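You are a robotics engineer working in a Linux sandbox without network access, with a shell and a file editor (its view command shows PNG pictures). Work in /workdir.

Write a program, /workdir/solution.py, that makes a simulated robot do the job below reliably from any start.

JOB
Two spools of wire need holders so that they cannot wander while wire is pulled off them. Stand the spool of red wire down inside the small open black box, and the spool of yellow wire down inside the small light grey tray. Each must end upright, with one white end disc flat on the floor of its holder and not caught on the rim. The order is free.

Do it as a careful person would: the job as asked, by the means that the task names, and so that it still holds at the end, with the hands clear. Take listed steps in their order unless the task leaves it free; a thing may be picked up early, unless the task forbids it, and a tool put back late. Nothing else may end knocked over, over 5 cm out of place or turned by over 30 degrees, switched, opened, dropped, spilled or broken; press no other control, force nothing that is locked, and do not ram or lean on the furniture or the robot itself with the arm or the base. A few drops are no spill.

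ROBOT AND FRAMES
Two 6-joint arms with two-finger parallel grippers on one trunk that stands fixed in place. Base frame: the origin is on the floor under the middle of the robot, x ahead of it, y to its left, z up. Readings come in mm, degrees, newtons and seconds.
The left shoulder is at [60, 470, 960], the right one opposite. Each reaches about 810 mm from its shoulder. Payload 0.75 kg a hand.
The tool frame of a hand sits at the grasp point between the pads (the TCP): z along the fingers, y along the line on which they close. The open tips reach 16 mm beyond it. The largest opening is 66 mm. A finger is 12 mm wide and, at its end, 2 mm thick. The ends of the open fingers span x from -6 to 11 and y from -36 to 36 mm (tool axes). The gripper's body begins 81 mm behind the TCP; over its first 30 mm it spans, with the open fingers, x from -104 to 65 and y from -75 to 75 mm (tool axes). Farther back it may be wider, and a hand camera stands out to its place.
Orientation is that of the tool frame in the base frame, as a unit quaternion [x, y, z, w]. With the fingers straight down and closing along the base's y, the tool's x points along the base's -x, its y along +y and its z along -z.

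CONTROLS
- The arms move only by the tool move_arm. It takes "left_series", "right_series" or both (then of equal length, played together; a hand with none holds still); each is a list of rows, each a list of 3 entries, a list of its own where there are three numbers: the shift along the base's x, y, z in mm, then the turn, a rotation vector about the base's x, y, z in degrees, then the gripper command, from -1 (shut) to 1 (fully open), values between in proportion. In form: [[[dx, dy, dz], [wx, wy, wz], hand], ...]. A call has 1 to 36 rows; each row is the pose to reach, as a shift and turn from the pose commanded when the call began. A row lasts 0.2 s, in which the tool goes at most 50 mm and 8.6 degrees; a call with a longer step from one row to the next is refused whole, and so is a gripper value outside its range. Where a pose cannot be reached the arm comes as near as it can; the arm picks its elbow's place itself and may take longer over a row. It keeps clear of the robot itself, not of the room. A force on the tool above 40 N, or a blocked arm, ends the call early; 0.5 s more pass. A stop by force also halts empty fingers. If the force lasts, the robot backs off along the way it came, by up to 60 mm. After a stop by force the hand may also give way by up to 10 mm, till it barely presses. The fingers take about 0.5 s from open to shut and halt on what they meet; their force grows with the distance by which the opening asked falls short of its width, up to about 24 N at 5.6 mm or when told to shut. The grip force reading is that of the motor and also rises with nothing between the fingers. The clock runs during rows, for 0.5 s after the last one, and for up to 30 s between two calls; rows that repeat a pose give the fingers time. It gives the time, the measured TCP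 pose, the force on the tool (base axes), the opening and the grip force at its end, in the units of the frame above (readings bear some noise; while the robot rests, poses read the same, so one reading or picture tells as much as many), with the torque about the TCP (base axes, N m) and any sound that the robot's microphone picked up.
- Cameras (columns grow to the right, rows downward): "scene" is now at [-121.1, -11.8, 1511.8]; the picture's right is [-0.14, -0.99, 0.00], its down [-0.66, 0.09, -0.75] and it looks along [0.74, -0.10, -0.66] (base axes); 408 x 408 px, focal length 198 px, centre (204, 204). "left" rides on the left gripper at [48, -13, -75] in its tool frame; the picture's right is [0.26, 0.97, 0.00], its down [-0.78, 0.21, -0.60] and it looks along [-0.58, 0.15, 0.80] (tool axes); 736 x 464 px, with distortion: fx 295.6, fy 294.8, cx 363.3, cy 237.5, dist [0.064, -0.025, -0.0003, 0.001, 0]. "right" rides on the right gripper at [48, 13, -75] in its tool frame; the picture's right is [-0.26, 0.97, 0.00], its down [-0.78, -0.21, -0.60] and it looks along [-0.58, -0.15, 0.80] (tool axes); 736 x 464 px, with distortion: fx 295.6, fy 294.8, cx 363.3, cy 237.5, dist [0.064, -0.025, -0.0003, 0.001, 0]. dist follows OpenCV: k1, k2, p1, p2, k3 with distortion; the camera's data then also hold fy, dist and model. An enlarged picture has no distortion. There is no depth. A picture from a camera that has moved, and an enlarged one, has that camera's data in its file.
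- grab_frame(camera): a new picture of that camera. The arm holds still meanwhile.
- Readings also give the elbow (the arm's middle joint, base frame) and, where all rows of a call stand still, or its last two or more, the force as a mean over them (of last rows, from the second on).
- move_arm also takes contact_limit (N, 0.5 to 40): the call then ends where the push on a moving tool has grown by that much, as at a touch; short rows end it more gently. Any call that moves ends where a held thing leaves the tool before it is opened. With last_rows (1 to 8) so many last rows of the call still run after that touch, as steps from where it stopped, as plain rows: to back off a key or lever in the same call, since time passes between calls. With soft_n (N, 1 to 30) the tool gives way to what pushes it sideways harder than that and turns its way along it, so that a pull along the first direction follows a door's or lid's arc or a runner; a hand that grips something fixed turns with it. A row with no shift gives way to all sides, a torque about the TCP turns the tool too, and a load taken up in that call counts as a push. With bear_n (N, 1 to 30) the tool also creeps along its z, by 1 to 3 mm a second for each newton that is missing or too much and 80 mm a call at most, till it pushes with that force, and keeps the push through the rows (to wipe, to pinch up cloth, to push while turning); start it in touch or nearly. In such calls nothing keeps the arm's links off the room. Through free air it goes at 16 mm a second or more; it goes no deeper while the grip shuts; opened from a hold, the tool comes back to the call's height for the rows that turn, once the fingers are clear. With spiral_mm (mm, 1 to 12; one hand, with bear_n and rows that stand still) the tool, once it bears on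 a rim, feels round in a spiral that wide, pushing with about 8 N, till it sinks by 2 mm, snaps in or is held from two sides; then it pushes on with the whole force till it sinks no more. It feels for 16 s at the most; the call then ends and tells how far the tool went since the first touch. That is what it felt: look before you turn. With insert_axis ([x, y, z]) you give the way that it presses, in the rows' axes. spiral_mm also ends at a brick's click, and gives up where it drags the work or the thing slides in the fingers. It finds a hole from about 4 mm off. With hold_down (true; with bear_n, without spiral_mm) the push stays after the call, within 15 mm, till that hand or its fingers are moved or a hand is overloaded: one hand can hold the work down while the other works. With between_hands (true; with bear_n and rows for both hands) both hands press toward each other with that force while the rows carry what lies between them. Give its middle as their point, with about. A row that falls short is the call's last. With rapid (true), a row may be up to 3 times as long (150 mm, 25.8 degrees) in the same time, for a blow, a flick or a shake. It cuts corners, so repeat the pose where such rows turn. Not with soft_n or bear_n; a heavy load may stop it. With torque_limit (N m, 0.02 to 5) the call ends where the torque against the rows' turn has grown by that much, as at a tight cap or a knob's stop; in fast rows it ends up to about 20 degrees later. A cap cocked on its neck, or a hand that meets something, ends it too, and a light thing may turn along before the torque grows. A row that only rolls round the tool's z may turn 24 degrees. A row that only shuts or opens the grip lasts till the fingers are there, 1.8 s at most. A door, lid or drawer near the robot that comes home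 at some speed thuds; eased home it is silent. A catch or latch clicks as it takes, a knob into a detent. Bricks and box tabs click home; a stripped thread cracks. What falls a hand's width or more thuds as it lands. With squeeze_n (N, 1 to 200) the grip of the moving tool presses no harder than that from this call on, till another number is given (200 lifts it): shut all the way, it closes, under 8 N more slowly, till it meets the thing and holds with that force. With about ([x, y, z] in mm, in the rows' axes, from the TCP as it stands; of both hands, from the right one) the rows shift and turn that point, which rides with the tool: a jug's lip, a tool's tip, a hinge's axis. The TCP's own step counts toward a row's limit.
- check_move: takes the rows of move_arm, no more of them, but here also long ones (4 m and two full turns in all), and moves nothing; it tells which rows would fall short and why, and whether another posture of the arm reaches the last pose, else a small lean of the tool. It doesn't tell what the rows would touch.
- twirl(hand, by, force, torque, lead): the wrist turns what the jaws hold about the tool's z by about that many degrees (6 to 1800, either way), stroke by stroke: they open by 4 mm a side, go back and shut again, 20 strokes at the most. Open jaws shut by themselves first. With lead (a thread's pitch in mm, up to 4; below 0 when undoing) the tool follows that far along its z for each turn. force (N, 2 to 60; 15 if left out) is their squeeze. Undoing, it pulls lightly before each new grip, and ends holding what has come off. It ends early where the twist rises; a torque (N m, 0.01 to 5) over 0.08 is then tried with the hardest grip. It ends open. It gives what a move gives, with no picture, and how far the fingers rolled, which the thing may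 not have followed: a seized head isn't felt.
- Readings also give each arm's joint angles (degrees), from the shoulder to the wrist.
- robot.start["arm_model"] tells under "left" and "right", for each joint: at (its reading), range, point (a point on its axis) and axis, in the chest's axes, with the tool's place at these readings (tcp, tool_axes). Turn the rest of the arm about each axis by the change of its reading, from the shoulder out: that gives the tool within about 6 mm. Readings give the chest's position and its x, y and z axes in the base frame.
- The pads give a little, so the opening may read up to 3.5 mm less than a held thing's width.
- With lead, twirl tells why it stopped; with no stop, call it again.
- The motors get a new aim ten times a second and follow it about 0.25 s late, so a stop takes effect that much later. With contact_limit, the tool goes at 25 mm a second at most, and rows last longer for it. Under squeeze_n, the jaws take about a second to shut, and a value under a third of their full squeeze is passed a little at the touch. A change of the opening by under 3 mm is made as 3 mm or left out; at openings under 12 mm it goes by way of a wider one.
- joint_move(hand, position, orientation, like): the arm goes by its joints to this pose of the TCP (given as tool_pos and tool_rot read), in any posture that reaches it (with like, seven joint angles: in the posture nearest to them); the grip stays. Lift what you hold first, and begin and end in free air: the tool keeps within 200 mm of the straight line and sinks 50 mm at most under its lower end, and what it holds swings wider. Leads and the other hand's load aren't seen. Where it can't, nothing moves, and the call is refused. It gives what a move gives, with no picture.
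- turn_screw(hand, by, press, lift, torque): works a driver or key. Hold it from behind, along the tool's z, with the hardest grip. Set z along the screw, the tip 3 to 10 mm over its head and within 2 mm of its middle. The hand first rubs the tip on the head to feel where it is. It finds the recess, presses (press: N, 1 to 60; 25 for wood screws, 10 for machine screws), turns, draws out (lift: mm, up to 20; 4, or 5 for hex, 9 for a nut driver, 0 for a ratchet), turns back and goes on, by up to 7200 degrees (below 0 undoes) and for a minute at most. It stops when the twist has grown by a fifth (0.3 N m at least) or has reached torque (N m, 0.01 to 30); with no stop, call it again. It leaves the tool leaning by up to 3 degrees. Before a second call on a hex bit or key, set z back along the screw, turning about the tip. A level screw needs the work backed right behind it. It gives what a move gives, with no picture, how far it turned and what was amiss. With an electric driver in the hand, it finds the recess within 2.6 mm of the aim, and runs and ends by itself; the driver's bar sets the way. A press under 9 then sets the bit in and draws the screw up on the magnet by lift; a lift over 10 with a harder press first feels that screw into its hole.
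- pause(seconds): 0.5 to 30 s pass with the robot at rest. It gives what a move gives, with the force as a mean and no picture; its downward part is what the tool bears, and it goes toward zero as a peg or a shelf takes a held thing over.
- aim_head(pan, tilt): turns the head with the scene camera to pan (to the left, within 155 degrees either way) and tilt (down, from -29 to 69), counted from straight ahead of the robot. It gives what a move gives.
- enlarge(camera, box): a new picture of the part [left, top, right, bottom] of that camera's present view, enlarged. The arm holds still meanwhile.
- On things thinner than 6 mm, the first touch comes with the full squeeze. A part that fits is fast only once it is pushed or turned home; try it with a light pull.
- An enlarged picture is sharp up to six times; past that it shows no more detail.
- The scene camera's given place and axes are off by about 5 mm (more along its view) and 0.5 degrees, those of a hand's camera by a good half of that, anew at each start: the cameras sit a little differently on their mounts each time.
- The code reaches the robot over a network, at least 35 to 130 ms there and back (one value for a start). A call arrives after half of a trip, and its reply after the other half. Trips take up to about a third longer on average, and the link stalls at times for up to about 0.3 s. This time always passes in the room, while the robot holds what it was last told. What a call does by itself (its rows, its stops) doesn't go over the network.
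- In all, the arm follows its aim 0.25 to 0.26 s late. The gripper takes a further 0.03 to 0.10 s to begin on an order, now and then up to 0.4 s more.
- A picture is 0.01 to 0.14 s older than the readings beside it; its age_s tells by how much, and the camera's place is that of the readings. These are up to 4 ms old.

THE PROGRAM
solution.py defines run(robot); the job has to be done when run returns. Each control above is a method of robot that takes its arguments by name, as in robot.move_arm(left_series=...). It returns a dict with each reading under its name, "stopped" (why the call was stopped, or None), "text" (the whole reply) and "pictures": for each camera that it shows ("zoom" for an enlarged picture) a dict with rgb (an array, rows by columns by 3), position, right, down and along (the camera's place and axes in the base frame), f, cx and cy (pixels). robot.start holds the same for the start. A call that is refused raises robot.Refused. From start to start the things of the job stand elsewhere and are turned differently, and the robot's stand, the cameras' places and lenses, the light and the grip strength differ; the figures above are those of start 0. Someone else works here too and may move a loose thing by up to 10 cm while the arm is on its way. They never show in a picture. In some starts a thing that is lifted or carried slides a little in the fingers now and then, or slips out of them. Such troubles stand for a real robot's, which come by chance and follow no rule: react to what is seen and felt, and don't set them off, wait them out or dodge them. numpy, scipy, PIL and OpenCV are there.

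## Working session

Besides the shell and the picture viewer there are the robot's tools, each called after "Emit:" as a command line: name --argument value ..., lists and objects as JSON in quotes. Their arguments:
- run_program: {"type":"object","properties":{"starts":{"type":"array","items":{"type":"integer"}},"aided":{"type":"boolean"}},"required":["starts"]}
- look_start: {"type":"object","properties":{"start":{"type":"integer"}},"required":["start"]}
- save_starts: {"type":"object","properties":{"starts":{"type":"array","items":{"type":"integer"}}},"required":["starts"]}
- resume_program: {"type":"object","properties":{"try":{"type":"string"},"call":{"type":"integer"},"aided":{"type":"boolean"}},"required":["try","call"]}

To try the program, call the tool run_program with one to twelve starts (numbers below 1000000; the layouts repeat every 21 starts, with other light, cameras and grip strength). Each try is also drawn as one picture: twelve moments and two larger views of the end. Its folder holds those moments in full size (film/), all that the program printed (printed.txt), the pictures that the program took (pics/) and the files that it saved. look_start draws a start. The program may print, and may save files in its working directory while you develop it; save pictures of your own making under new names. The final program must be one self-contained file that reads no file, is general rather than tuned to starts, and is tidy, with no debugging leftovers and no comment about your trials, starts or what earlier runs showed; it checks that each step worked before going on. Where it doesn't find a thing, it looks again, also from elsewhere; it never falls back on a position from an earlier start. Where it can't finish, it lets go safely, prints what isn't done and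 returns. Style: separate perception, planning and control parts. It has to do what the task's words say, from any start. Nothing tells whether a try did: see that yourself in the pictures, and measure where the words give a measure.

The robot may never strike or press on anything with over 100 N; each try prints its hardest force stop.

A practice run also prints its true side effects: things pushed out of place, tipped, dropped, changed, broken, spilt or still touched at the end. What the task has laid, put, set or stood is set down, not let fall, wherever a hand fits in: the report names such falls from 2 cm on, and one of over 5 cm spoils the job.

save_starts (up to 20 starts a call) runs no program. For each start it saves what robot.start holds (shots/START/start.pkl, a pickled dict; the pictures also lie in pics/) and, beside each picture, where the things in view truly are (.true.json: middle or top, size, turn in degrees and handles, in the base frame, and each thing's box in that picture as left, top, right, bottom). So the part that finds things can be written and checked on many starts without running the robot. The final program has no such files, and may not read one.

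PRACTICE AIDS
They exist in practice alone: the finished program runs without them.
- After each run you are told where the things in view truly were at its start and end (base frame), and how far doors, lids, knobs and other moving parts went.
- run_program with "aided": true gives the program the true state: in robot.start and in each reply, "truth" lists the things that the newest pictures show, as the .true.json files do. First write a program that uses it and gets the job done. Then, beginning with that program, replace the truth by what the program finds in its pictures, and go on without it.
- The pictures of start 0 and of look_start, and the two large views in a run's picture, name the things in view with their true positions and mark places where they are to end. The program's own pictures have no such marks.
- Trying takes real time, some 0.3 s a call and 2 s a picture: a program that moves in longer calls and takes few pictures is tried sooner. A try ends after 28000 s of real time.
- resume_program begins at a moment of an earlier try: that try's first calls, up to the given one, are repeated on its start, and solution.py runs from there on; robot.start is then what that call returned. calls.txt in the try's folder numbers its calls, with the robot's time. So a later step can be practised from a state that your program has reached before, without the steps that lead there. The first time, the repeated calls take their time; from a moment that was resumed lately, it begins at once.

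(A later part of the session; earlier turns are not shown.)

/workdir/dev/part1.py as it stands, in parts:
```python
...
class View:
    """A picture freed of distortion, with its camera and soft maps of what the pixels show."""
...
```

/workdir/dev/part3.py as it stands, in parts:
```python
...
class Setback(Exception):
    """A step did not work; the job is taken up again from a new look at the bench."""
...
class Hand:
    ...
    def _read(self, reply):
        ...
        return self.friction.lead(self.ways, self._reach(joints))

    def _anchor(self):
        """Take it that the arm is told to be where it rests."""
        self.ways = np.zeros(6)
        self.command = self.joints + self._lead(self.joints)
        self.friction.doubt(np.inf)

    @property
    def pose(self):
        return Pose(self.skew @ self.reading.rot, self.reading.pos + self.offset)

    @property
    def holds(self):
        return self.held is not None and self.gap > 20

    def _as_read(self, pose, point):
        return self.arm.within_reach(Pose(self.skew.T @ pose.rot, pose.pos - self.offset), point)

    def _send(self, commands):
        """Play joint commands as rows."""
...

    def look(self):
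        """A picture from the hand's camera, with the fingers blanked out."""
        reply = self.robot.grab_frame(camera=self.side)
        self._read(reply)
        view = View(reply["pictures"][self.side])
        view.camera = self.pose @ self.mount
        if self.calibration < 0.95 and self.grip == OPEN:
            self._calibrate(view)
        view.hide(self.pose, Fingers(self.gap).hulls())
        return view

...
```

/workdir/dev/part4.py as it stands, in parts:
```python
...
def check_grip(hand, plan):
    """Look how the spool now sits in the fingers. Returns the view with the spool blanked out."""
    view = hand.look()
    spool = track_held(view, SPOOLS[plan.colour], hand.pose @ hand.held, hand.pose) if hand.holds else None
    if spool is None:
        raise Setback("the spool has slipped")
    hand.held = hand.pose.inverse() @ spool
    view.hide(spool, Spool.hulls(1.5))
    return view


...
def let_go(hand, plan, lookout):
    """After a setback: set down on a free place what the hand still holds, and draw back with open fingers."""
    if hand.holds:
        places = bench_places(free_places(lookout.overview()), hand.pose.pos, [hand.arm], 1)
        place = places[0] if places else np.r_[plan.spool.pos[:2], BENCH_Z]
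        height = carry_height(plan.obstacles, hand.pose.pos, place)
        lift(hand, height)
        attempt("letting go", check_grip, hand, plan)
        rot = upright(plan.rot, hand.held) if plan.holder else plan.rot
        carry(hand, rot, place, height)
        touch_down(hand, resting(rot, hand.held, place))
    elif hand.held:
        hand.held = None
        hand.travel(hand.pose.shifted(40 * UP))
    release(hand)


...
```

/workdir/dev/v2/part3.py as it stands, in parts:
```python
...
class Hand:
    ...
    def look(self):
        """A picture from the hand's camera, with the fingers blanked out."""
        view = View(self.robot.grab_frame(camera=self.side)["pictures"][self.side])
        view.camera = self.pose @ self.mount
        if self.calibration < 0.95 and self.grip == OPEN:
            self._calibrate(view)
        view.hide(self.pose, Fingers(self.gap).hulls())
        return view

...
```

Emit:
run_program --starts '[27,47,43,44,49,50]' --aided true

```text
start 27: the program crashed; ended at 18 s after 9 calls; force stops 0; side effects: none; picture: runs/012_start27/film.png
truly, at the start (base frame, mm): red wire spool middle [334.0, 41.0, 779.0], turned 4.0 degrees; antistatic box top [429.0, 115.0, 762.0], turned 68.0 degrees; yellow wire spool middle [252.0, -48.0, 779.0], turned 149.0 degrees; offcut tray top [376.0, -198.0, 762.0], turned 75.0 degrees; offcut tray middle [376.0, -198.0, 770.0], turned 75.0 degrees; antistatic box middle [429.0, 115.0, 775.0], turned 68.0 degrees; antistatic brush middle [570.0, -115.0, 773.0], turned -15.0 degrees; antistatic box lid middle [560.0, -230.0, 764.0], turned -90.0 degrees; flux remover spray trigger middle [694.0, -96.0, 940.0], turned to -0.0 degrees (shut 0.0, open 20.0); flux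 remover spray middle [705.0, -125.0, 872.0], turned -70.0 degrees; green wire spool middle [615.0, 20.0, 779.0], turned -90.0 degrees; sponge middle [685.0, -235.0, 776.0]; index card middle [525.0, 285.0, 760.0], turned -90.0 degrees; ink pad middle [640.0, 185.0, 768.0], turned -90.0 degrees; green radio module middle [730.0, -60.0, 762.0], turned -87.0 degrees; cable offcut middle [393.0, 430.0, 762.0], turned -90.0 degrees
truly, at the end (base frame, mm): red wire spool middle [334.0, 41.0, 779.0], turned 4.0 degrees; antistatic box top [429.0, 115.0, 762.0], turned 68.0 degrees; yellow wire spool middle [252.0, -48.0, 779.0], turned 149.0 degrees; offcut tray top [376.0, -198.0, 762.0], turned 75.0 degrees; antistatic box middle [429.0, 115.0, 775.0], turned 68.0 degrees; offcut tray middle [376.0, -198.0, 770.0], turned 75.0 degrees; green wire spool middle [615.0, 20.0, 779.0], turned -90.0 degrees; antistatic brush middle [570.0, -115.0, 773.0], turned -15.0 degrees; index card middle [525.0, 285.0, 760.0], turned -90.0 degrees; ink pad middle [640.0, 185.0, 768.0], turned -90.0 degrees; antistatic box lid middle [560.0, -230.0, 764.0], turned -90.0 degrees; flux remover spray middle [705.0, -125.0, 872.0], turned -70.0 degrees; red radio module middle [760.0, 0.0, 762.0], turned -105.0 degrees; black patched board middle [750.0, 160.0, 764.0], turned -96.0 degrees; blue radio module middle [770.0, 60.0, 762.0], turned -80.0 degrees; sponge middle [685.0, -235.0, 776.0]
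truly, parts that move: flux remover spray trigger turns from 0 (shut) to 20 (open) degrees: -0 at the start, -0 to -0 on the way, -0 at the end
{'colour': 'red', 'off': [0, 14]}
Traceback (most recent call last):
  File "solution.py", line 6, in run
    devtrace.run_traced(part4,robot)
    ~~~~~~~~~~~~~~~~~~~^^^^^^^^^^^^^
  File "/workdir/dev/devtrace.py", line 47, in run_traced
    try: M.run(r)
         ~~~~~^^^
  File "/workdir/dev/part4.py", line 172, in run
    if not attempt(f"{plan.colour} spool", move_spool, hand, plan):
           ~~~~~~~^^^^^^^^^^^^^^^^^^^^^^^^^^^^^^^^^^^^^^^^^^^^^^^^
  File "/workdir/dev/part3.py", line 24, in attempt
    step(*arguments)
    ~~~~^^^^^^^^^^^^
  File "/workdir/dev/harness.py", line 29, in move_spool
    M.pick(hand,plan)
    ~~~~~~^^^^^^^^^^^
  File "/workdir/dev/part4.py", line 18, in pick
    spool = seen(track_spool(hand.look(), SPOOLS[plan.colour], spool, hand.pose, known=step > 0), "spool")
                             ~~~~~~~~~^^
  File "/workdir/dev/part3.py", line 184, in look
    self._read(reply)
    ~~~~~~~~~~^^^^^^^
  File "/workdir/dev/part3.py", line 75, in _read
    rot = Rotation.from_quat(reply[f"{self.side}_tool_rot"]).as_matrix()
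                             ~~~~~^^^^^^^^^^^^^^^^^^^^^^^^^
KeyError: 'left_tool_rot'

start 47: the program crashed; ended at 17 s after 10 calls; force stops 0; side effects: none; picture: runs/012_start47/film.png
truly, at the start (base frame, mm): red wire spool middle [351.0, 152.0, 779.0], turned -90.0 degrees; antistatic box top [529.0, 136.0, 762.0], turned 167.0 degrees; yellow wire spool middle [307.0, -149.0, 779.0], turned 137.0 degrees; offcut tray top [490.0, -142.0, 762.0], turned -176.0 degrees; antistatic box middle [529.0, 136.0, 775.0], turned 167.0 degrees; offcut tray middle [490.0, -142.0, 770.0], turned -176.0 degrees; index card middle [575.0, 285.0, 760.0], turned -90.0 degrees; antistatic box lid middle [610.0, -230.0, 764.0], turned -90.0 degrees; antistatic brush middle [620.0, -115.0, 773.0], turned -15.0 degrees; cable offcut middle [443.0, 430.0, 762.0], turned -90.0 degrees; cable offcut middle [473.0, 430.0, 762.0], turned -90.0 degrees; ink pad middle [690.0, 185.0, 768.0], turned -90.0 degrees; green wire spool middle [665.0, 20.0, 779.0], turned -90.0 degrees; rubber stamp middle [690.0, 300.0, 799.0], turned -90.0 degrees; flux remover spray trigger middle [744.0, -96.0, 940.0], turned to -0.0 degrees (shut 0.0, open 20.0); flux remover spray middle [755.0, -125.0, 872.0], turned -70.0 degrees
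truly, at the end (base frame, mm): red wire spool middle [351.0, 152.0, 779.0], turned -90.0 degrees; antistatic box top [529.0, 136.0, 762.0], turned 167.0 degrees; yellow wire spool middle [307.0, -149.0, 779.0], turned 137.0 degrees; offcut tray top [490.0, -142.0, 762.0], turned -176.0 degrees; antistatic box middle [529.0, 136.0, 775.0], turned 167.0 degrees; index card middle [575.0, 285.0, 760.0], turned -90.0 degrees; offcut tray middle [490.0, -142.0, 770.0], turned -176.0 degrees; ink pad middle [690.0, 185.0, 768.0], turned -90.0 degrees; green wire spool middle [665.0, 20.0, 779.0], turned -90.0 degrees; antistatic brush middle [620.0, -115.0, 773.0], turned -15.0 degrees; rubber stamp middle [690.0, 300.0, 799.0], turned -90.0 degrees
truly, parts that move: flux remover spray trigger turns from 0 (shut) to 20 (open) degrees: -0 at the start, -0 to -0 on the way, -0 at the end
{'colour': 'red', 'off': [0, -36]}
Traceback (most recent call last):
  File "solution.py", line 6, in run
    devtrace.run_traced(part4,robot)
    ~~~~~~~~~~~~~~~~~~~^^^^^^^^^^^^^
  File "/workdir/dev/devtrace.py", line 47, in run_traced
    try: M.run(r)
         ~~~~~^^^
  File "/workdir/dev/part4.py", line 172, in run
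    if not attempt(f"{plan.colour} spool", move_spool, hand, plan):
           ~~~~~~~^^^^^^^^^^^^^^^^^^^^^^^^^^^^^^^^^^^^^^^^^^^^^^^^
  File "/workdir/dev/part3.py", line 24, in attempt
    step(*arguments)
    ~~~~^^^^^^^^^^^^
  File "/workdir/dev/harness.py", line 29, in move_spool
    M.pick(hand,plan)
    ~~~~~~^^^^^^^^^^^
  File "/workdir/dev/part4.py", line 18, in pick
    spool = seen(track_spool(hand.look(), SPOOLS[plan.colour], spool, hand.pose, known=step > 0), "spool")
                             ~~~~~~~~~^^
  File "/workdir/dev/part3.py", line 184, in look
    self._read(reply)
    ~~~~~~~~~~^^^^^^^
  File "/workdir/dev/part3.py", line 75, in _read
    rot = Rotation.from_quat(reply[f"{self.side}_tool_rot"]).as_matrix()
                             ~~~~~^^^^^^^^^^^^^^^^^^^^^^^^^
KeyError: 'left_tool_rot'

start 43: the program crashed; ended at 16 s after 9 calls; force stops 0; side effects: none; picture: runs/012_start43/film.png
truly, at the start (base frame, mm): red wire spool middle [348.0, 184.0, 779.0], turned -88.0 degrees; antistatic box top [510.0, 219.0, 762.0], turned 27.0 degrees; yellow wire spool middle [323.0, -40.0, 779.0], turned 57.0 degrees; offcut tray top [487.0, -85.0, 762.0], turned 76.0 degrees; antistatic box middle [510.0, 219.0, 775.0], turned 27.0 degrees; cable offcut middle [443.0, 480.0, 762.0], turned -90.0 degrees; offcut tray middle [487.0, -85.0, 770.0], turned 76.0 degrees; index card middle [575.0, 335.0, 760.0], turned -90.0 degrees; cable offcut middle [473.0, 480.0, 762.0], turned -90.0 degrees; ink pad middle [690.0, 235.0, 768.0], turned -90.0 degrees; rubber stamp middle [690.0, 350.0, 799.0], turned -90.0 degrees; antistatic brush middle [620.0, -65.0, 773.0], turned -15.0 degrees; antistatic box lid middle [610.0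, -180.0, 764.0], turned -90.0 degrees; green wire spool middle [665.0, 70.0, 779.0], turned -90.0 degrees; flux remover spray trigger middle [745.0, -46.0, 940.0], turned to -0.0 degrees (shut 0.0, open 20.0)
truly, at the end (base frame, mm): red wire spool middle [348.0, 184.0, 779.0], turned -88.0 degrees; yellow wire spool middle [323.0, -40.0, 779.0], turned 57.0 degrees; offcut tray top [487.0, -85.0, 762.0], turned 76.0 degrees; antistatic box middle [510.0, 219.0, 775.0], turned 27.0 degrees; index card middle [575.0, 335.0, 760.0], turned -90.0 degrees; offcut tray middle [487.0, -85.0, 770.0], turned 76.0 degrees; ink pad middle [690.0, 235.0, 768.0], turned -90.0 degrees; green wire spool middle [665.0, 70.0, 779.0], turned -90.0 degrees; antistatic brush middle [620.0, -65.0, 773.0], turned -15.0 degrees; rubber stamp middle [690.0, 350.0, 799.0], turned -90.0 degrees
truly, parts that move: flux remover spray trigger turns from 0 (shut) to 20 (open) degrees: -0 at the start, -0 to -0 on the way, -0 at the end
{'colour': 'red', 'shift': [-20, 70]}
Traceback (most recent call last):
  File "solution.py", line 6, in run
    devtrace.run_traced(part4,robot)
    ~~~~~~~~~~~~~~~~~~~^^^^^^^^^^^^^
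  File "/workdir/dev/devtrace.py", line 47, in run_traced
    try: M.run(r)
         ~~~~~^^^
  File "/workdir/dev/part4.py", line 172, in run
    if not attempt(f"{plan.colour} spool", move_spool, hand, plan):
           ~~~~~~~^^^^^^^^^^^^^^^^^^^^^^^^^^^^^^^^^^^^^^^^^^^^^^^^
  File "/workdir/dev/part3.py", line 24, in attempt
    step(*arguments)
    ~~~~^^^^^^^^^^^^
  File "/workdir/dev/harness.py", line 28, in move_spool
    plan.goal=plan.goal.shifted(np.array([*s['shift'],0.0]));return ms(hand,plan,*a)
                                                                    ~~^^^^^^^^^^^^^^
  File "/workdir/dev/part4.py", line 123, in move_spool
    pick(hand, plan)
    ~~~~^^^^^^^^^^^^
  File "/workdir/dev/part4.py", line 18, in pick
    spool = seen(track_spool(hand.look(), SPOOLS[plan.colour], spool, hand.pose, known=step > 0), "spool")
                             ~~~~~~~~~^^
  File "/workdir/dev/part3.py", line 184, in look
    self._read(reply)
    ~~~~~~~~~~^^^^^^^
  File "/workdir/dev/part3.py", line 75, in _read
    rot = Rotation.from_quat(reply[f"{self.side}_tool_rot"]).as_matrix()
                             ~~~~~^^^^^^^^^^^^^^^^^^^^^^^^^
KeyError: 'left_tool_rot'

start 44: the program crashed; ended at 14 s after 13 calls; force stops 0; side effects: none; picture: runs/012_start44/film.png
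truly, at the start (base frame, mm): red wire spool middle [355.0, 170.0, 779.0], turned -48.0 degrees; antistatic box top [464.0, 87.0, 762.0], turned 70.0 degrees; yellow wire spool middle [271.0, -58.0, 779.0], turned 13.0 degrees; offcut tray top [454.0, -65.0, 762.0], turned -126.0 degrees; offcut tray middle [454.0, -65.0, 770.0], turned -126.0 degrees; antistatic box middle [464.0, 87.0, 775.0], turned 70.0 degrees; antistatic brush middle [570.0, -115.0, 773.0], turned -15.0 degrees; antistatic box lid middle [560.0, -230.0, 764.0], turned -90.0 degrees; flux remover spray trigger middle [695.0, -96.0, 940.0], turned to -0.0 degrees (shut 0.0, open 20.0); index card middle [525.0, 285.0, 760.0], turned -90.0 degrees; green wire spool middle [615.0, 20.0, 779.0], turned -90.0 degrees; cable offcut middle [393.0, 430.0, 762.0], turned -90.0 degrees; flux remover spray middle [705.0, -125.0, 872.0], turned -70.0 degrees; cable offcut middle [423.0, 430.0, 762.0], turned -90.0 degrees; cable offcut middle [453.0, 430.0, 762.0], turned -90.0 degrees; ink pad middle [640.0, 185.0, 768.0], turned -90.0 degrees
truly, at the end (base frame, mm): red wire spool middle [355.0, 170.0, 779.0], turned -48.0 degrees; antistatic box top [464.0, 87.0, 762.0], turned 70.0 degrees; yellow wire spool middle [271.0, -58.0, 779.0], turned 13.0 degrees; offcut tray top [454.0, -65.0, 762.0], turned -126.0 degrees; antistatic box middle [464.0, 87.0, 775.0], turned 70.0 degrees; offcut tray middle [454.0, -65.0, 770.0], turned -126.0 degrees; index card middle [525.0, 285.0, 760.0], turned -90.0 degrees; green wire spool middle [615.0, 20.0, 779.0], turned -90.0 degrees; ink pad middle [640.0, 185.0, 768.0], turned -90.0 degrees; antistatic brush middle [570.0, -115.0, 773.0], turned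 -15.0 degrees; cable offcut middle [393.0, 430.0, 762.0], turned -90.0 degrees; rubber stamp middle [640.0, 300.0, 799.0], turned -90.0 degrees; antistatic box lid middle [560.0, -230.0, 764.0], turned -90.0 degrees; flux remover spray trigger middle [695.0, -96.0, 940.0], turned to -0.0 degrees (shut 0.0, open 20.0)
truly, parts that move: flux remover spray trigger turns from 0 (shut) to 20 (open) degrees: -0 at the start, -0 to -0 on the way, -0 at the end
{'blind': 7}
Traceback (most recent call last):
  File "solution.py", line 6, in run
    devtrace.run_traced(part4,robot)
    ~~~~~~~~~~~~~~~~~~~^^^^^^^^^^^^^
  File "/workdir/dev/devtrace.py", line 47, in run_traced
    try: M.run(r)
         ~~~~~^^^
  File "/workdir/dev/part4.py", line 162, in run
    scene = lookout.survey()
  File "/workdir/dev/part3.py", line 257, in survey
    while not all(map(scene.shows, HOLDERS)) and (further := next(views, None)):
                                                             ~~~~^^^^^^^^^^^^^
  File "/workdir/dev/part3.py", line 242, in _further_views
    view = hand.look()
  File "/workdir/dev/part3.py", line 184, in look
    self._read(reply)
    ~~~~~~~~~~^^^^^^^
  File "/workdir/dev/part3.py", line 75, in _read
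    rot = Rotation.from_quat(reply[f"{self.side}_tool_rot"]).as_matrix()
                             ~~~~~^^^^^^^^^^^^^^^^^^^^^^^^^
KeyError: 'left_tool_rot'

start 49: the program crashed; ended at 17 s after 9 calls; force stops 0; side effects: none; picture: runs/012_start49/film.png
truly, at the start (base frame, mm): red wire spool middle [456.0, 232.0, 779.0], turned 87.0 degrees; antistatic box top [391.0, 114.0, 762.0], turned -156.0 degrees; yellow wire spool middle [333.0, -61.0, 779.0], turned -81.0 degrees; offcut tray top [482.0, -92.0, 762.0], turned 41.0 degrees; antistatic box middle [391.0, 114.0, 775.0], turned -156.0 degrees; offcut tray middle [482.0, -92.0, 770.0], turned 41.0 degrees; index card middle [575.0, 335.0, 760.0], turned -90.0 degrees; cable offcut middle [443.0, 480.0, 762.0], turned -90.0 degrees; cable offcut middle [473.0, 480.0, 762.0], turned -90.0 degrees; antistatic brush middle [620.0, -65.0, 773.0], turned -15.0 degrees; ink pad middle [690.0, 235.0, 768.0], turned -90.0 degrees; antistatic box lid middle [610.0, -180.0, 764.0], turned -90.0 degrees; green wire spool middle [665.0, 70.0, 779.0], turned -90.0 degrees; rubber stamp middle [690.0, 350.0, 799.0], turned -90.0 degrees; flux remover spray trigger middle [745.0, -46.0, 940.0], turned to -0.0 degrees (shut 0.0, open 20.0); flux remover spray middle [755.0, -75.0, 872.0], turned -70.0 degrees
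truly, at the end (base frame, mm): red wire spool middle [456.0, 232.0, 779.0], turned 87.0 degrees; antistatic box top [391.0, 114.0, 762.0], turned -156.0 degrees; yellow wire spool middle [333.0, -61.0, 779.0], turned -81.0 degrees; offcut tray top [482.0, -92.0, 762.0], turned 41.0 degrees; offcut tray middle [482.0, -92.0, 770.0], turned 41.0 degrees; antistatic box middle [391.0, 114.0, 775.0], turned -156.0 degrees; antistatic brush middle [620.0, -65.0, 773.0], turned -15.0 degrees; antistatic box lid middle [610.0, -180.0, 764.0], turned -90.0 degrees; cable offcut middle [443.0, 480.0, 762.0], turned -90.0 degrees; cable offcut middle [473.0, 480.0, 762.0], turned -90.0 degrees; green wire spool middle [665.0, 70.0, 779.0], turned -90.0 degrees; index card middle [575.0, 335.0, 760.0], turned -90.0 degrees; flux remover spray middle [755.0, -75.0, 872.0], turned -70.0 degrees; sponge middle [735.0, -185.0, 776.0]
truly, parts that move: flux remover spray trigger turns from 0 (shut) to 20 (open) degrees: -0 at the start, -0 to -0 on the way, -0 at the end
{'colour': 'yellow', 'off': [25, 10]}
Traceback (most recent call last):
  File "solution.py", line 6, in run
    devtrace.run_traced(part4,robot)
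    ~~~~~~~~~~~~~~~~~~~^^^^^^^^^^^^^
  File "/workdir/dev/devtrace.py", line 47, in run_traced
    try: M.run(r)
         ~~~~~^^^
  File "/workdir/dev/part4.py", line 172, in run
    if not attempt(f"{plan.colour} spool", move_spool, hand, plan):
           ~~~~~~~^^^^^^^^^^^^^^^^^^^^^^^^^^^^^^^^^^^^^^^^^^^^^^^^
  File "/workdir/dev/part3.py", line 24, in attempt
    step(*arguments)
    ~~~~^^^^^^^^^^^^
  File "/workdir/dev/harness.py", line 29, in move_spool
    M.pick(hand,plan)
    ~~~~~~^^^^^^^^^^^
  File "/workdir/dev/part4.py", line 18, in pick
    spool = seen(track_spool(hand.look(), SPOOLS[plan.colour], spool, hand.pose, known=step > 0), "spool")
                             ~~~~~~~~~^^
  File "/workdir/dev/part3.py", line 184, in look
    self._read(reply)
    ~~~~~~~~~~^^^^^^^
  File "/workdir/dev/part3.py", line 75, in _read
    rot = Rotation.from_quat(reply[f"{self.side}_tool_rot"]).as_matrix()
                             ~~~~~^^^^^^^^^^^^^^^^^^^^^^^^^
KeyError: 'right_tool_rot'

start 50: the program crashed; ended at 18 s after 10 calls; force stops 0; side effects: none; picture: runs/012_start50/film.png
truly, at the start (base frame, mm): red wire spool middle [392.0, 75.0, 779.0], turned 107.0 degrees; antistatic box top [543.0, 173.0, 762.0], turned -1.0 degrees; yellow wire spool middle [388.0, -79.0, 779.0], turned -140.0 degrees; offcut tray top [504.0, -32.0, 762.0], turned 79.0 degrees; antistatic box middle [543.0, 173.0, 775.0], turned -1.0 degrees; offcut tray middle [504.0, -32.0, 770.0], turned 79.0 degrees; index card middle [575.0, 335.0, 760.0], turned -90.0 degrees; cable offcut middle [443.0, 480.0, 762.0], turned -90.0 degrees; antistatic box lid middle [610.0, -180.0, 764.0], turned -90.0 degrees; antistatic brush middle [620.0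, -65.0, 773.0], turned -15.0 degrees; ink pad middle [690.0, 235.0, 768.0], turned -90.0 degrees; green wire spool middle [665.0, 70.0, 779.0], turned -90.0 degrees; rubber stamp middle [690.0, 350.0, 799.0], turned -90.0 degrees; flux remover spray trigger middle [745.0, -46.0, 940.0], turned to -0.0 degrees (shut 0.0, open 20.0)
truly, at the end (base frame, mm): red wire spool middle [392.0, 75.0, 779.0], turned 107.0 degrees; antistatic box top [543.0, 173.0, 762.0], turned -1.0 degrees; yellow wire spool middle [388.0, -79.0, 779.0], turned -140.0 degrees; offcut tray top [504.0, -32.0, 762.0], turned 79.0 degrees; offcut tray middle [504.0, -32.0, 770.0], turned 79.0 degrees; antistatic box middle [543.0, 173.0, 775.0], turned -1.0 degrees; antistatic brush middle [620.0, -65.0, 773.0], turned -15.0 degrees; green wire spool middle [665.0, 70.0, 779.0], turned -90.0 degrees; index card middle [575.0, 335.0, 760.0], turned -90.0 degrees; ink pad middle [690.0, 235.0, 768.0], turned -90.0 degrees; antistatic box lid middle [610.0, -180.0, 764.0], turned -90.0 degrees; flux remover spray middle [755.0, -75.0, 872.0], turned -70.0 degrees; green radio module middle [780.0, -10.0, 762.0], turned -87.0 degrees; red radio module middle [810.0, 50.0, 762.0], turned -105.0 degrees; sponge middle [735.0, -185.0, 776.0]; blue radio module middle [820.0, 110.0, 762.0], turned -80.0 degrees
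truly, parts that move: flux remover spray trigger turns from 0 (shut) to 20 (open) degrees: -0 at the start, -0 to -0 on the way, -0 at the end
{'colour': 'red', 'over': 'yellow', 'off': [0, 0], 'only': False}
Traceback (most recent call last):
  File "solution.py", line 6, in run
    devtrace.run_traced(part4,robot)
    ~~~~~~~~~~~~~~~~~~~^^^^^^^^^^^^^
  File "/workdir/dev/devtrace.py", line 47, in run_traced
    try: M.run(r)
         ~~~~~^^^
  File "/workdir/dev/part4.py", line 172, in run
    if not attempt(f"{plan.colour} spool", move_spool, hand, plan):
           ~~~~~~~^^^^^^^^^^^^^^^^^^^^^^^^^^^^^^^^^^^^^^^^^^^^^^^^
  File "/workdir/dev/part3.py", line 24, in attempt
    step(*arguments)
    ~~~~^^^^^^^^^^^^
  File "/workdir/dev/harness.py", line 29, in move_spool
    M.pick(hand,plan)
    ~~~~~~^^^^^^^^^^^
  File "/workdir/dev/part4.py", line 18, in pick
    spool = seen(track_spool(hand.look(), SPOOLS[plan.colour], spool, hand.pose, known=step > 0), "spool")
                             ~~~~~~~~~^^
  File "/workdir/dev/part3.py", line 184, in look
    self._read(reply)
    ~~~~~~~~~~^^^^^^^
  File "/workdir/dev/part3.py", line 75, in _read
    rot = Rotation.from_quat(reply[f"{self.side}_tool_rot"]).as_matrix()
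                             ~~~~~^^^^^^^^^^^^^^^^^^^^^^^^^
KeyError: 'left_tool_rot'
```

```bash
cd /workdir/dev; python3 - <<'E'
p=open('part3.py').read()
p=p.replace('''        reply = self.robot.grab_frame(camera=self.side)
        self._read(reply)
        view = View(reply["pictures"][self.side])
''','''        view = View(self.robot.grab_frame(camera=self.side)["pictures"][self.side])
''')
p=p.replace('''    @property
    def holds(self):
        return self.held is not None and self.gap > 20

''','')
p=p.replace('''    def look(self):''','''    def still_holds(self):
        """Whether the fingers, read anew, are still kept apart by the thing they took."""
        if self.held:
            self._read(self.robot.pause(seconds=0.5))
        return bool(self.held) and self.gap > 20

    def look(self):''')
open('part3.py','w').write(p)
p=open('part4.py').read()
p=p.replace(''' hand.pose) if hand.holds else None
    if spool is None:
        raise Setback("the spool has slipped")
''',''' hand.pose)
    if spool is None:
        raise Setback("the spool has slipped")
''').replace("    if hand.holds:","    if hand.still_holds():")
open('part4.py','w').write(p)
E
python3 -c "import part4"; grep -n "holds" part*.py
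```

```text
part3.py:177:    def still_holds(self):
part4.py:141:    """After a setback: set down on a free place what the hand still holds, and draw back with open fingers."""
part4.py:142:    if hand.still_holds():
```

Emit:
run_program --starts '[27]' --aided true

```text
start 27: the program ran to its end; ended at 155 s after 97 calls; force stops 0; side effects: spool red tipped; picture: runs/013_start27/film.png
truly, at the start (base frame, mm): red wire spool middle [334.0, 41.0, 779.0], turned 4.0 degrees; antistatic box top [429.0, 115.0, 762.0], turned 68.0 degrees; yellow wire spool middle [252.0, -48.0, 779.0], turned 149.0 degrees; offcut tray top [376.0, -198.0, 762.0], turned 75.0 degrees; offcut tray middle [376.0, -198.0, 770.0], turned 75.0 degrees; antistatic box middle [429.0, 115.0, 775.0], turned 68.0 degrees; antistatic brush middle [570.0, -115.0, 773.0], turned -15.0 degrees; antistatic box lid middle [560.0, -230.0, 764.0], turned -90.0 degrees; flux remover spray trigger middle [694.0, -96.0, 940.0], turned to -0.0 degrees (shut 0.0, open 20.0); flux remover spray middle [705.0, -125.0, 872.0], turned -70.0 degrees; green wire spool middle [615.0, 20.0, 779.0], turned -90.0 degrees; sponge middle [685.0, -235.0, 776.0]; index card middle [525.0, 285.0, 760.0], turned -90.0 degrees; ink pad middle [640.0, 185.0, 768.0], turned -90.0 degrees; green radio module middle [730.0, -60.0, 762.0], turned -87.0 degrees; cable offcut middle [393.0, 430.0, 762.0], turned -90.0 degrees
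truly, at the end (base frame, mm): red wire spool middle [430.0, 114.0, 781.0], turned 174.0 degrees; antistatic box top [429.0, 115.0, 762.0], turned 68.0 degrees; yellow wire spool middle [252.0, -48.0, 779.0], turned 149.0 degrees; offcut tray top [376.0, -198.0, 762.0], turned 75.0 degrees; offcut tray middle [376.0, -198.0, 770.0], turned 75.0 degrees; index card middle [525.0, 285.0, 760.0], turned -90.0 degrees; antistatic box middle [429.0, 115.0, 775.0], turned 68.0 degrees; antistatic box lid middle [560.0, -230.0, 764.0], turned -90.0 degrees
truly, parts that move: flux remover spray trigger turns from 0 (shut) to 20 (open) degrees: -0 at the start, -0 to -0 on the way, -0 at the end
{'colour': 'red', 'off': [0, 14]}
red spool: HARNESS drop
red spool: stopped in row 6 (left hand): the held thing left the tool; the commanded pose is now the measured one
red spool in the black box: done
yellow spool in the grey tray: NOT done
```

Emit:
run_program --starts '[47,43,44,49,50]' --aided true

```text
start 47: the program ran to its end; ended at 120 s after 79 calls; force stops 0; side effects: spool red tipped; picture: runs/014_start47/film.png
truly, at the start (base frame, mm): red wire spool middle [351.0, 152.0, 779.0], turned -90.0 degrees; antistatic box top [529.0, 136.0, 762.0], turned 167.0 degrees; yellow wire spool middle [307.0, -149.0, 779.0], turned 137.0 degrees; offcut tray top [490.0, -142.0, 762.0], turned -176.0 degrees; antistatic box middle [529.0, 136.0, 775.0], turned 167.0 degrees; offcut tray middle [490.0, -142.0, 770.0], turned -176.0 degrees; index card middle [575.0, 285.0, 760.0], turned -90.0 degrees; antistatic box lid middle [610.0, -230.0, 764.0], turned -90.0 degrees; antistatic brush middle [620.0, -115.0, 773.0], turned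 -15.0 degrees; cable offcut middle [443.0, 430.0, 762.0], turned -90.0 degrees; cable offcut middle [473.0, 430.0, 762.0], turned -90.0 degrees; ink pad middle [690.0, 185.0, 768.0], turned -90.0 degrees; green wire spool middle [665.0, 20.0, 779.0], turned -90.0 degrees; rubber stamp middle [690.0, 300.0, 799.0], turned -90.0 degrees; flux remover spray trigger middle [744.0, -96.0, 940.0], turned to -0.0 degrees (shut 0.0, open 20.0); flux remover spray middle [755.0, -125.0, 872.0], turned -70.0 degrees
truly, at the end (base frame, mm): red wire spool middle [530.0, 136.0, 781.0], turned 38.0 degrees; antistatic box top [529.0, 136.0, 762.0], turned 167.0 degrees; yellow wire spool middle [307.0, -149.0, 779.0], turned 137.0 degrees; offcut tray top [490.0, -142.0, 762.0], turned -176.0 degrees; offcut tray middle [490.0, -142.0, 770.0], turned -176.0 degrees; index card middle [577.0, 289.0, 760.0], turned -91.0 degrees; antistatic box middle [529.0, 136.0, 775.0], turned 167.0 degrees
truly, parts that move: flux remover spray trigger turns from 0 (shut) to 20 (open) degrees: -0 at the start, -0 to -0 on the way, -0 at the end
{'colour': 'red', 'off': [0, -36]}
red spool: stopped in row 6 (left hand): the held thing left the tool; the commanded pose is now the measured one
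red spool: HARNESS drop
red spool in the black box: done
yellow spool in the grey tray: NOT done

start 43: the program ran to its end; ended at 143 s after 98 calls; force stops 0; side effects: none; picture: runs/014_start43/film.png
truly, at the start (base frame, mm): red wire spool middle [348.0, 184.0, 779.0], turned -88.0 degrees; antistatic box top [510.0, 219.0, 762.0], turned 27.0 degrees; yellow wire spool middle [323.0, -40.0, 779.0], turned 57.0 degrees; offcut tray top [487.0, -85.0, 762.0], turned 76.0 degrees; antistatic box middle [510.0, 219.0, 775.0], turned 27.0 degrees; cable offcut middle [443.0, 480.0, 762.0], turned -90.0 degrees; offcut tray middle [487.0, -85.0, 770.0], turned 76.0 degrees; index card middle [575.0, 335.0, 760.0], turned -90.0 degrees; cable offcut middle [473.0, 480.0, 762.0], turned -90.0 degrees; ink pad middle [690.0, 235.0, 768.0], turned -90.0 degrees; rubber stamp middle [690.0, 350.0, 799.0], turned -90.0 degrees; antistatic brush middle [620.0, -65.0, 773.0], turned -15.0 degrees; antistatic box lid middle [610.0, -180.0, 764.0], turned -90.0 degrees; green wire spool middle [665.0, 70.0, 779.0], turned -90.0 degrees; flux remover spray trigger middle [745.0, -46.0, 940.0], turned to -0.0 degrees (shut 0.0, open 20.0)
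truly, at the end (base frame, mm): red wire spool middle [511.0, 216.0, 781.0], turned -102.0 degrees; antistatic box top [511.0, 218.0, 762.0], turned 26.0 degrees; yellow wire spool middle [323.0, -40.0, 779.0], turned 57.0 degrees; offcut tray top [487.0, -85.0, 762.0], turned 76.0 degrees; antistatic box middle [511.0, 218.0, 775.0], turned 26.0 degrees; index card middle [575.0, 335.0, 760.0], turned -90.0 degrees
truly, parts that move: flux remover spray trigger turns from 0 (shut) to 20 (open) degrees: -0 at the start, -0 to -0 on the way, -0 at the end
{'colour': 'red', 'shift': [-20, 70]}
red spool: the spool is not to be seen where it was
red spool: the black box is not to be seen where it was
red spool: the black box is not to be seen where it was
red spool in the black box: done
yellow spool in the grey tray: NOT done

start 44: the program ran to its end; ended at 117 s after 80 calls; force stops 0; side effects: none; picture: runs/014_start44/film.png
truly, at the start (base frame, mm): red wire spool middle [355.0, 170.0, 779.0], turned -48.0 degrees; antistatic box top [464.0, 87.0, 762.0], turned 70.0 degrees; yellow wire spool middle [271.0, -58.0, 779.0], turned 13.0 degrees; offcut tray top [454.0, -65.0, 762.0], turned -126.0 degrees; offcut tray middle [454.0, -65.0, 770.0], turned -126.0 degrees; antistatic box middle [464.0, 87.0, 775.0], turned 70.0 degrees; antistatic brush middle [570.0, -115.0, 773.0], turned -15.0 degrees; antistatic box lid middle [560.0, -230.0, 764.0], turned -90.0 degrees; flux remover spray trigger middle [695.0, -96.0, 940.0], turned to -0.0 degrees (shut 0.0, open 20.0); index card middle [525.0, 285.0, 760.0], turned -90.0 degrees; green wire spool middle [615.0, 20.0, 779.0], turned -90.0 degrees; cable offcut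 middle [393.0, 430.0, 762.0], turned -90.0 degrees; flux remover spray middle [705.0, -125.0, 872.0], turned -70.0 degrees; cable offcut middle [423.0, 430.0, 762.0], turned -90.0 degrees; cable offcut middle [453.0, 430.0, 762.0], turned -90.0 degrees; ink pad middle [640.0, 185.0, 768.0], turned -90.0 degrees
truly, at the end (base frame, mm): red wire spool middle [465.0, 86.0, 781.0], turned -56.0 degrees; antistatic box top [464.0, 87.0, 762.0], turned 70.0 degrees; yellow wire spool middle [455.0, -65.0, 781.0], turned 2.0 degrees; offcut tray top [454.0, -65.0, 762.0], turned -126.0 degrees; index card middle [525.0, 285.0, 760.0], turned -90.0 degrees; antistatic box lid middle [560.0, -230.0, 764.0], turned -90.0 degrees; antistatic box middle [464.0, 87.0, 775.0], turned 70.0 degrees
truly, parts that move: flux remover spray trigger turns from 0 (shut) to 20 (open) degrees: -0 at the start, -0 to -0 on the way, -0 at the end
{'blind': 7}
red spool: the spool is not to be seen where it was
red spool in the black box: done
yellow spool in the grey tray: done

start 49: the program ran to its end; ended at 122 s after 82 calls; force stops 0; side effects: none; picture: runs/014_start49/film.png
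truly, at the start (base frame, mm): red wire spool middle [456.0, 232.0, 779.0], turned 87.0 degrees; antistatic box top [391.0, 114.0, 762.0], turned -156.0 degrees; yellow wire spool middle [333.0, -61.0, 779.0], turned -81.0 degrees; offcut tray top [482.0, -92.0, 762.0], turned 41.0 degrees; antistatic box middle [391.0, 114.0, 775.0], turned -156.0 degrees; offcut tray middle [482.0, -92.0, 770.0], turned 41.0 degrees; index card middle [575.0, 335.0, 760.0], turned -90.0 degrees; cable offcut middle [443.0, 480.0, 762.0], turned -90.0 degrees; cable offcut middle [473.0, 480.0, 762.0], turned -90.0 degrees; antistatic brush middle [620.0, -65.0, 773.0], turned -15.0 degrees; ink pad middle [690.0, 235.0, 768.0], turned -90.0 degrees; antistatic box lid middle [610.0, -180.0, 764.0], turned -90.0 degrees; green wire spool middle [665.0, 70.0, 779.0], turned -90.0 degrees; rubber stamp middle [690.0, 350.0, 799.0], turned -90.0 degrees; flux remover spray trigger middle [745.0, -46.0, 940.0], turned to -0.0 degrees (shut 0.0, open 20.0); flux remover spray middle [755.0, -75.0, 872.0], turned -70.0 degrees
truly, at the end (base frame, mm): red wire spool middle [456.0, 232.0, 779.0], turned 87.0 degrees; antistatic box top [391.0, 114.0, 762.0], turned -156.0 degrees; yellow wire spool middle [485.0, -91.0, 781.0], turned -109.0 degrees; offcut tray top [485.0, -92.0, 762.0], turned 40.0 degrees; cable offcut middle [443.0, 480.0, 762.0], turned -90.0 degrees; cable offcut middle [473.0, 480.0, 762.0], turned -90.0 degrees; antistatic box middle [391.0, 114.0, 775.0], turned -156.0 degrees; index card middle [575.0, 335.0, 760.0], turned -90.0 degrees; offcut tray middle [485.0, -92.0, 770.0], turned 40.0 degrees
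truly, parts that move: flux remover spray trigger turns from 0 (shut) to 20 (open) degrees: -0 at the start, -0 to -0 on the way, -0 at the end
{'colour': 'yellow', 'off': [25, 10]}
yellow spool: HARNESS drop
yellow spool: stopped in row 12 (right hand): the held thing left the tool; the commanded pose is now the measured one
red spool in the black box: NOT done
yellow spool in the grey tray: done

start 50: the program ran to its end; ended at 200 s after 131 calls; force stops 0; side effects: none; picture: runs/014_start50/film.png
truly, at the start (base frame, mm): red wire spool middle [392.0, 75.0, 779.0], turned 107.0 degrees; antistatic box top [543.0, 173.0, 762.0], turned -1.0 degrees; yellow wire spool middle [388.0, -79.0, 779.0], turned -140.0 degrees; offcut tray top [504.0, -32.0, 762.0], turned 79.0 degrees; antistatic box middle [543.0, 173.0, 775.0], turned -1.0 degrees; offcut tray middle [504.0, -32.0, 770.0], turned 79.0 degrees; index card middle [575.0, 335.0, 760.0], turned -90.0 degrees; cable offcut middle [443.0, 480.0, 762.0], turned -90.0 degrees; antistatic box lid middle [610.0, -180.0, 764.0], turned -90.0 degrees; antistatic brush middle [620.0, -65.0, 773.0], turned -15.0 degrees; ink pad middle [690.0, 235.0, 768.0], turned -90.0 degrees; green wire spool middle [665.0, 70.0, 779.0], turned -90.0 degrees; rubber stamp middle [690.0, 350.0, 799.0], turned -90.0 degrees; flux remover spray trigger middle [745.0, -46.0, 940.0], turned to -0.0 degrees (shut 0.0, open 20.0)
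truly, at the end (base frame, mm): red wire spool middle [542.0, 173.0, 781.0], turned 76.0 degrees; antistatic box top [543.0, 173.0, 762.0], turned -1.0 degrees; yellow wire spool middle [514.0, -34.0, 781.0], turned -153.0 degrees; offcut tray top [509.0, -33.0, 762.0], turned 79.0 degrees; index card middle [575.0, 335.0, 760.0], turned -90.0 degrees; antistatic box middle [543.0, 173.0, 775.0], turned -1.0 degrees
truly, parts that move: flux remover spray trigger turns from 0 (shut) to 20 (open) degrees: -0 at the start, -0 to -0 on the way, -0 at the end
{'colour': 'red', 'over': 'yellow', 'off': [0, 0], 'only': False}
red spool: stopped in row 7 (left hand): the held thing left the tool; the commanded pose is now the measured one
red spool: HARNESS drop
red spool in the black box: done
yellow spool in the grey tray: done
```

```bash
cd /workdir/dev; python3 summ.py 013 014 | cut -c1-230; for r in 013_start27 014_start47 014_start49 014_start50; do echo == $r; grep TRUTH ../runs/$r/log.txt | cut -c1-120 | uniq -f2 | head -6; done
```

```text
== 013_start27 end [97 149.4] s
  7 plan red left True [436.1 117. 790. ] lean 0 gc 0.0 cost 0.43 | picks 4 gap 54.7
  29 plan red left False [330. 160. 760.] lean 0.0 gc 70.0 cost 82.55 | picks 4 gap 37.4 touch 3.0 -0.2
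  50 plan red left False [382. 284. 760.] lean -50 gc 0.0 cost 50.09 | picks 4 gap 54.4 | 60 !! move_arm ['stopped in row 6 (left hand): the held thing left the tool; the commanded po
  68 plan red left True [436.2 116.9 790. ] lean 0 gc 0.0 cost 0.45 | picks 4 gap 55.1 | pl 3 touch 3.0 0.6 | seated [ -0.5 -1.1 -26.5] 1.04
  minsup {'spoolSpool': (0.86, 137, '93'), 'fitSpool': (0.88, 109, '58'), 'heldSpool': (0.92, 56, '42'), 'fitHolder': (0.99, 116, '90')}
== 014_start43 end [98 137.6] s
  7 plan red left True [499.7 221. 790. ] lean 0 gc 0.0 cost 0.55 | 11 fit NONE
  17 plan red left True [499.7 221. 790. ] lean 0 gc 0.0 cost 0.48 | picks 5 gap 55.1 touch 3.0 1.02
  42 plan red left True [499.7 221. 790. ] lean 0 gc 0.0 cost 0.53 | picks 5 gap 54.7 touch 3.0 0.12
  69 plan red left True [499.7 221.1 790. ] lean 0 gc 0.0 cost 0.55 | picks 4 gap 54.7 | pl 3 touch 3.0 -0.28 | seated [ 0.2 -2. -27.3] 0.9
  minsup {'spoolSpool': (0.79, 125, '68'), 'fitSpool': (0.78, 101, '9'), 'heldSpool': (0.85, 94, '80'), 'fitHolder': (0.0, 0, '30')}
== 014_start44 end [80 115.1] s
  16 plan red left True [462.1 89.5 790. ] lean 0 gc 0.0 cost 0.2 | 20 fit NONE
  26 plan yellow right True [461.9 -64.1 780. ] lean 0 gc 0.0 cost 0.3 | picks 6 gap 55.0 | pl 3 touch 3.0 0.89 | seated [ 1.4 -0.9 -17.7] 0.6
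  54 plan red left True [472.9 89.1 790. ] lean 0 gc 0.0 cost 0.07 | picks 4 gap 54.4 | pl 3 touch 3.0 1.0 | seated [ -0.4 -1.3 -26.4] 1.05
  minsup {'spoolSpool': (0.86, 140, '79'), 'fitSpool': (0.97, 122, '50'), 'heldSpool': (0.9, 99, '41'), 'fitHolder': (0.92, 80, '67')}
== 014_start47 end [79 114.5] s
  8 plan red left True [527.4 124.2 790. ] lean 5 gc 0.0 cost 5.87 | picks 4 gap 55.2 | 18 !! move_arm ['stopped in row 6 (left hand): the held thing left the tool; the commanded po
  27 plan red left True [527.4 124.2 790. ] lean 5 gc 0.0 cost 5.87 | picks 4 gap 55.2
  50 plan red left True [527.4 124. 790. ] lean 5 gc 0.0 cost 5.85 | picks 4 gap 54.9 | pl 3 touch 3.0 0.09 | seated [ -0.4 -0.8 -26.4] 1.21
  minsup {'spoolSpool': (0.67, 106, '48'), 'fitSpool': (0.58, 77, '52'), 'heldSpool': (0.59, 70, '61'), 'fitHolder': (0.91, 98, '72')}
== 014_start49 end [82 117.3] s
  7 plan yellow right True [482.7 -88.4 780. ] lean 0 gc 0.0 cost 0.15 | picks 4 gap 54.6
  33 plan yellow right False [ 390. -176. 760.] lean -15 gc 0.0 cost 6.8 | picks 4 gap 54.6 | 45 !! move_arm ['stopped in row 12 (right hand): the held thing left the tool; the commanded 
  53 plan yellow right True [485.3 -88.1 780. ] lean 0 gc 0.0 cost 0.11 | picks 4 gap 54.6 | pl 3 touch 3.0 -0.03 | seated [ 1. 0.1 -17.5] 0.54
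  minsup {'spoolSpool': (0.09, 12, '29'), 'fitSpool': (0.97, 120, '75'), 'heldSpool': (0.93, 106, '64'), 'fitHolder': (0.99, 118, '75')}
== 014_start50 end [131 198.6] 
  8 plan red left True [550.6 180.2 790. ] lean 0 gc 0.0 cost 2.18 | picks 4 gap 54.7 | 18 !! move_arm ['stopped in row 7 (left hand): the held thing left the tool; the commanded po
  27 plan red left True [550.6 180.2 790. ] lean 0 gc 0.0 cost 2.19 | picks 4 gap 54.2
  50 plan red right False [334. 16. 760.] lean 20 gc 0.0 cost 25.36 | picks 4 gap 54.7 touch 3.0 0.59
  76 plan yellow right True [513.8 -30.4 780. ] lean 20 gc 0.0 cost 12.76 | picks 4 gap 55.2 | pl 3 touch 3.0 2.55 | seated [ -2.2 -1. -13.3] 2.04
  103 plan red left True [550.6 180.2 790. ] lean 0 gc 0.0 cost 2.22 | picks 4 gap 55.2 | pl 4 touch 3.0 0.52 | seated [ -0.8 -0.4 -26.6] 0.44
  minsup {'spoolSpool': (0.11, 14, '72'), 'fitSpool': (0.8, 114, '58'), 'heldSpool': (0.81, 104, '62'), 'fitHolder': (0.84, 68, '98')}
== 013_start27
[5 9.1] TRUTH [('redool', [334.0, 41.0, 779.0], 0, 4.0), ('yelool', [252.0, -48.0, 779.0], 0, 149.0), ('offray', [376.0,
[27 42.4] TRUTH [('redool', [438.0, 107.0, 790.0], 90, 68.0), ('yelool', [252.0, -48.0, 779.0], 0, 149.0), ('offray', [3
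[48 77.3] TRUTH [('redool', [333.0, 160.0, 788.0], 90, 128.0), ('yelool', [252.0, -48.0, 779.0], 0, 149.0), ('offray', [
[66 112.7] TRUTH [('redool', [352.0, 171.0, 779.0], 180, 180.0), ('yelool', [252.0, -48.0, 779.0], 0, 149.0), ('offray',
[92 149.4] TRUTH [('redool', [430.0, 114.0, 781.0], 180, 174.0), ('yelool', [252.0, -48.0, 779.0], 0, 149.0), ('offray',
== 014_start47
[5 7.9] TRUTH [('redool', [351.0, 152.0, 779.0], 0, -90.0), ('yelool', [307.0, -149.0, 779.0], 0, 137.0), ('offray', [49
[24 36.7] TRUTH [('redool', [350.0, 152.0, 779.0], 0, -91.0), ('yelool', [307.0, -149.0, 779.0], 0, 137.0), ('offray', [
[47 73.7] TRUTH [('redool', [560.0, 256.0, 779.0], 180, 92.0), ('yelool', [307.0, -149.0, 779.0], 0, 137.0), ('offray', 
[74 114.5] TRUTH [('redool', [530.0, 136.0, 781.0], 180, 38.0), ('yelool', [307.0, -149.0, 779.0], 0, 137.0), ('offray',
== 014_start49
== 014_start50
[5 7.7] TRUTH [('redool', [392.0, 75.0, 779.0], 0, 107.0), ('yelool', [388.0, -79.0, 779.0], 0, -140.0), ('antbox', [543
[24 38.1] TRUTH [('redool', [392.0, 75.0, 779.0], 0, 102.0), ('yelool', [388.0, -79.0, 779.0], 0, -140.0), ('antbox', [5
[47 74.1] TRUTH [('redool', [512.0, -38.0, 781.0], 0, 89.0), ('yelool', [388.0, -79.0, 779.0], 0, -140.0), ('antbox', [5
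[70 112.7] TRUTH [('redool', [339.0, 9.0, 779.0], 0, 82.0), ('yelool', [388.0, -79.0, 779.0], 0, -140.0), ('antbox', [54
[100 154.8] TRUTH [('redool', [339.0, 9.0, 779.0], 0, 82.0), ('yelool', [514.0, -34.0, 781.0], 0, -153.0), ('antbox', [5
[129 198.6] TRUTH [('redool', [542.0, 173.0, 781.0], 0, 76.0), ('yelool', [514.0, -34.0, 781.0], 0, -153.0), ('antbox', 
```

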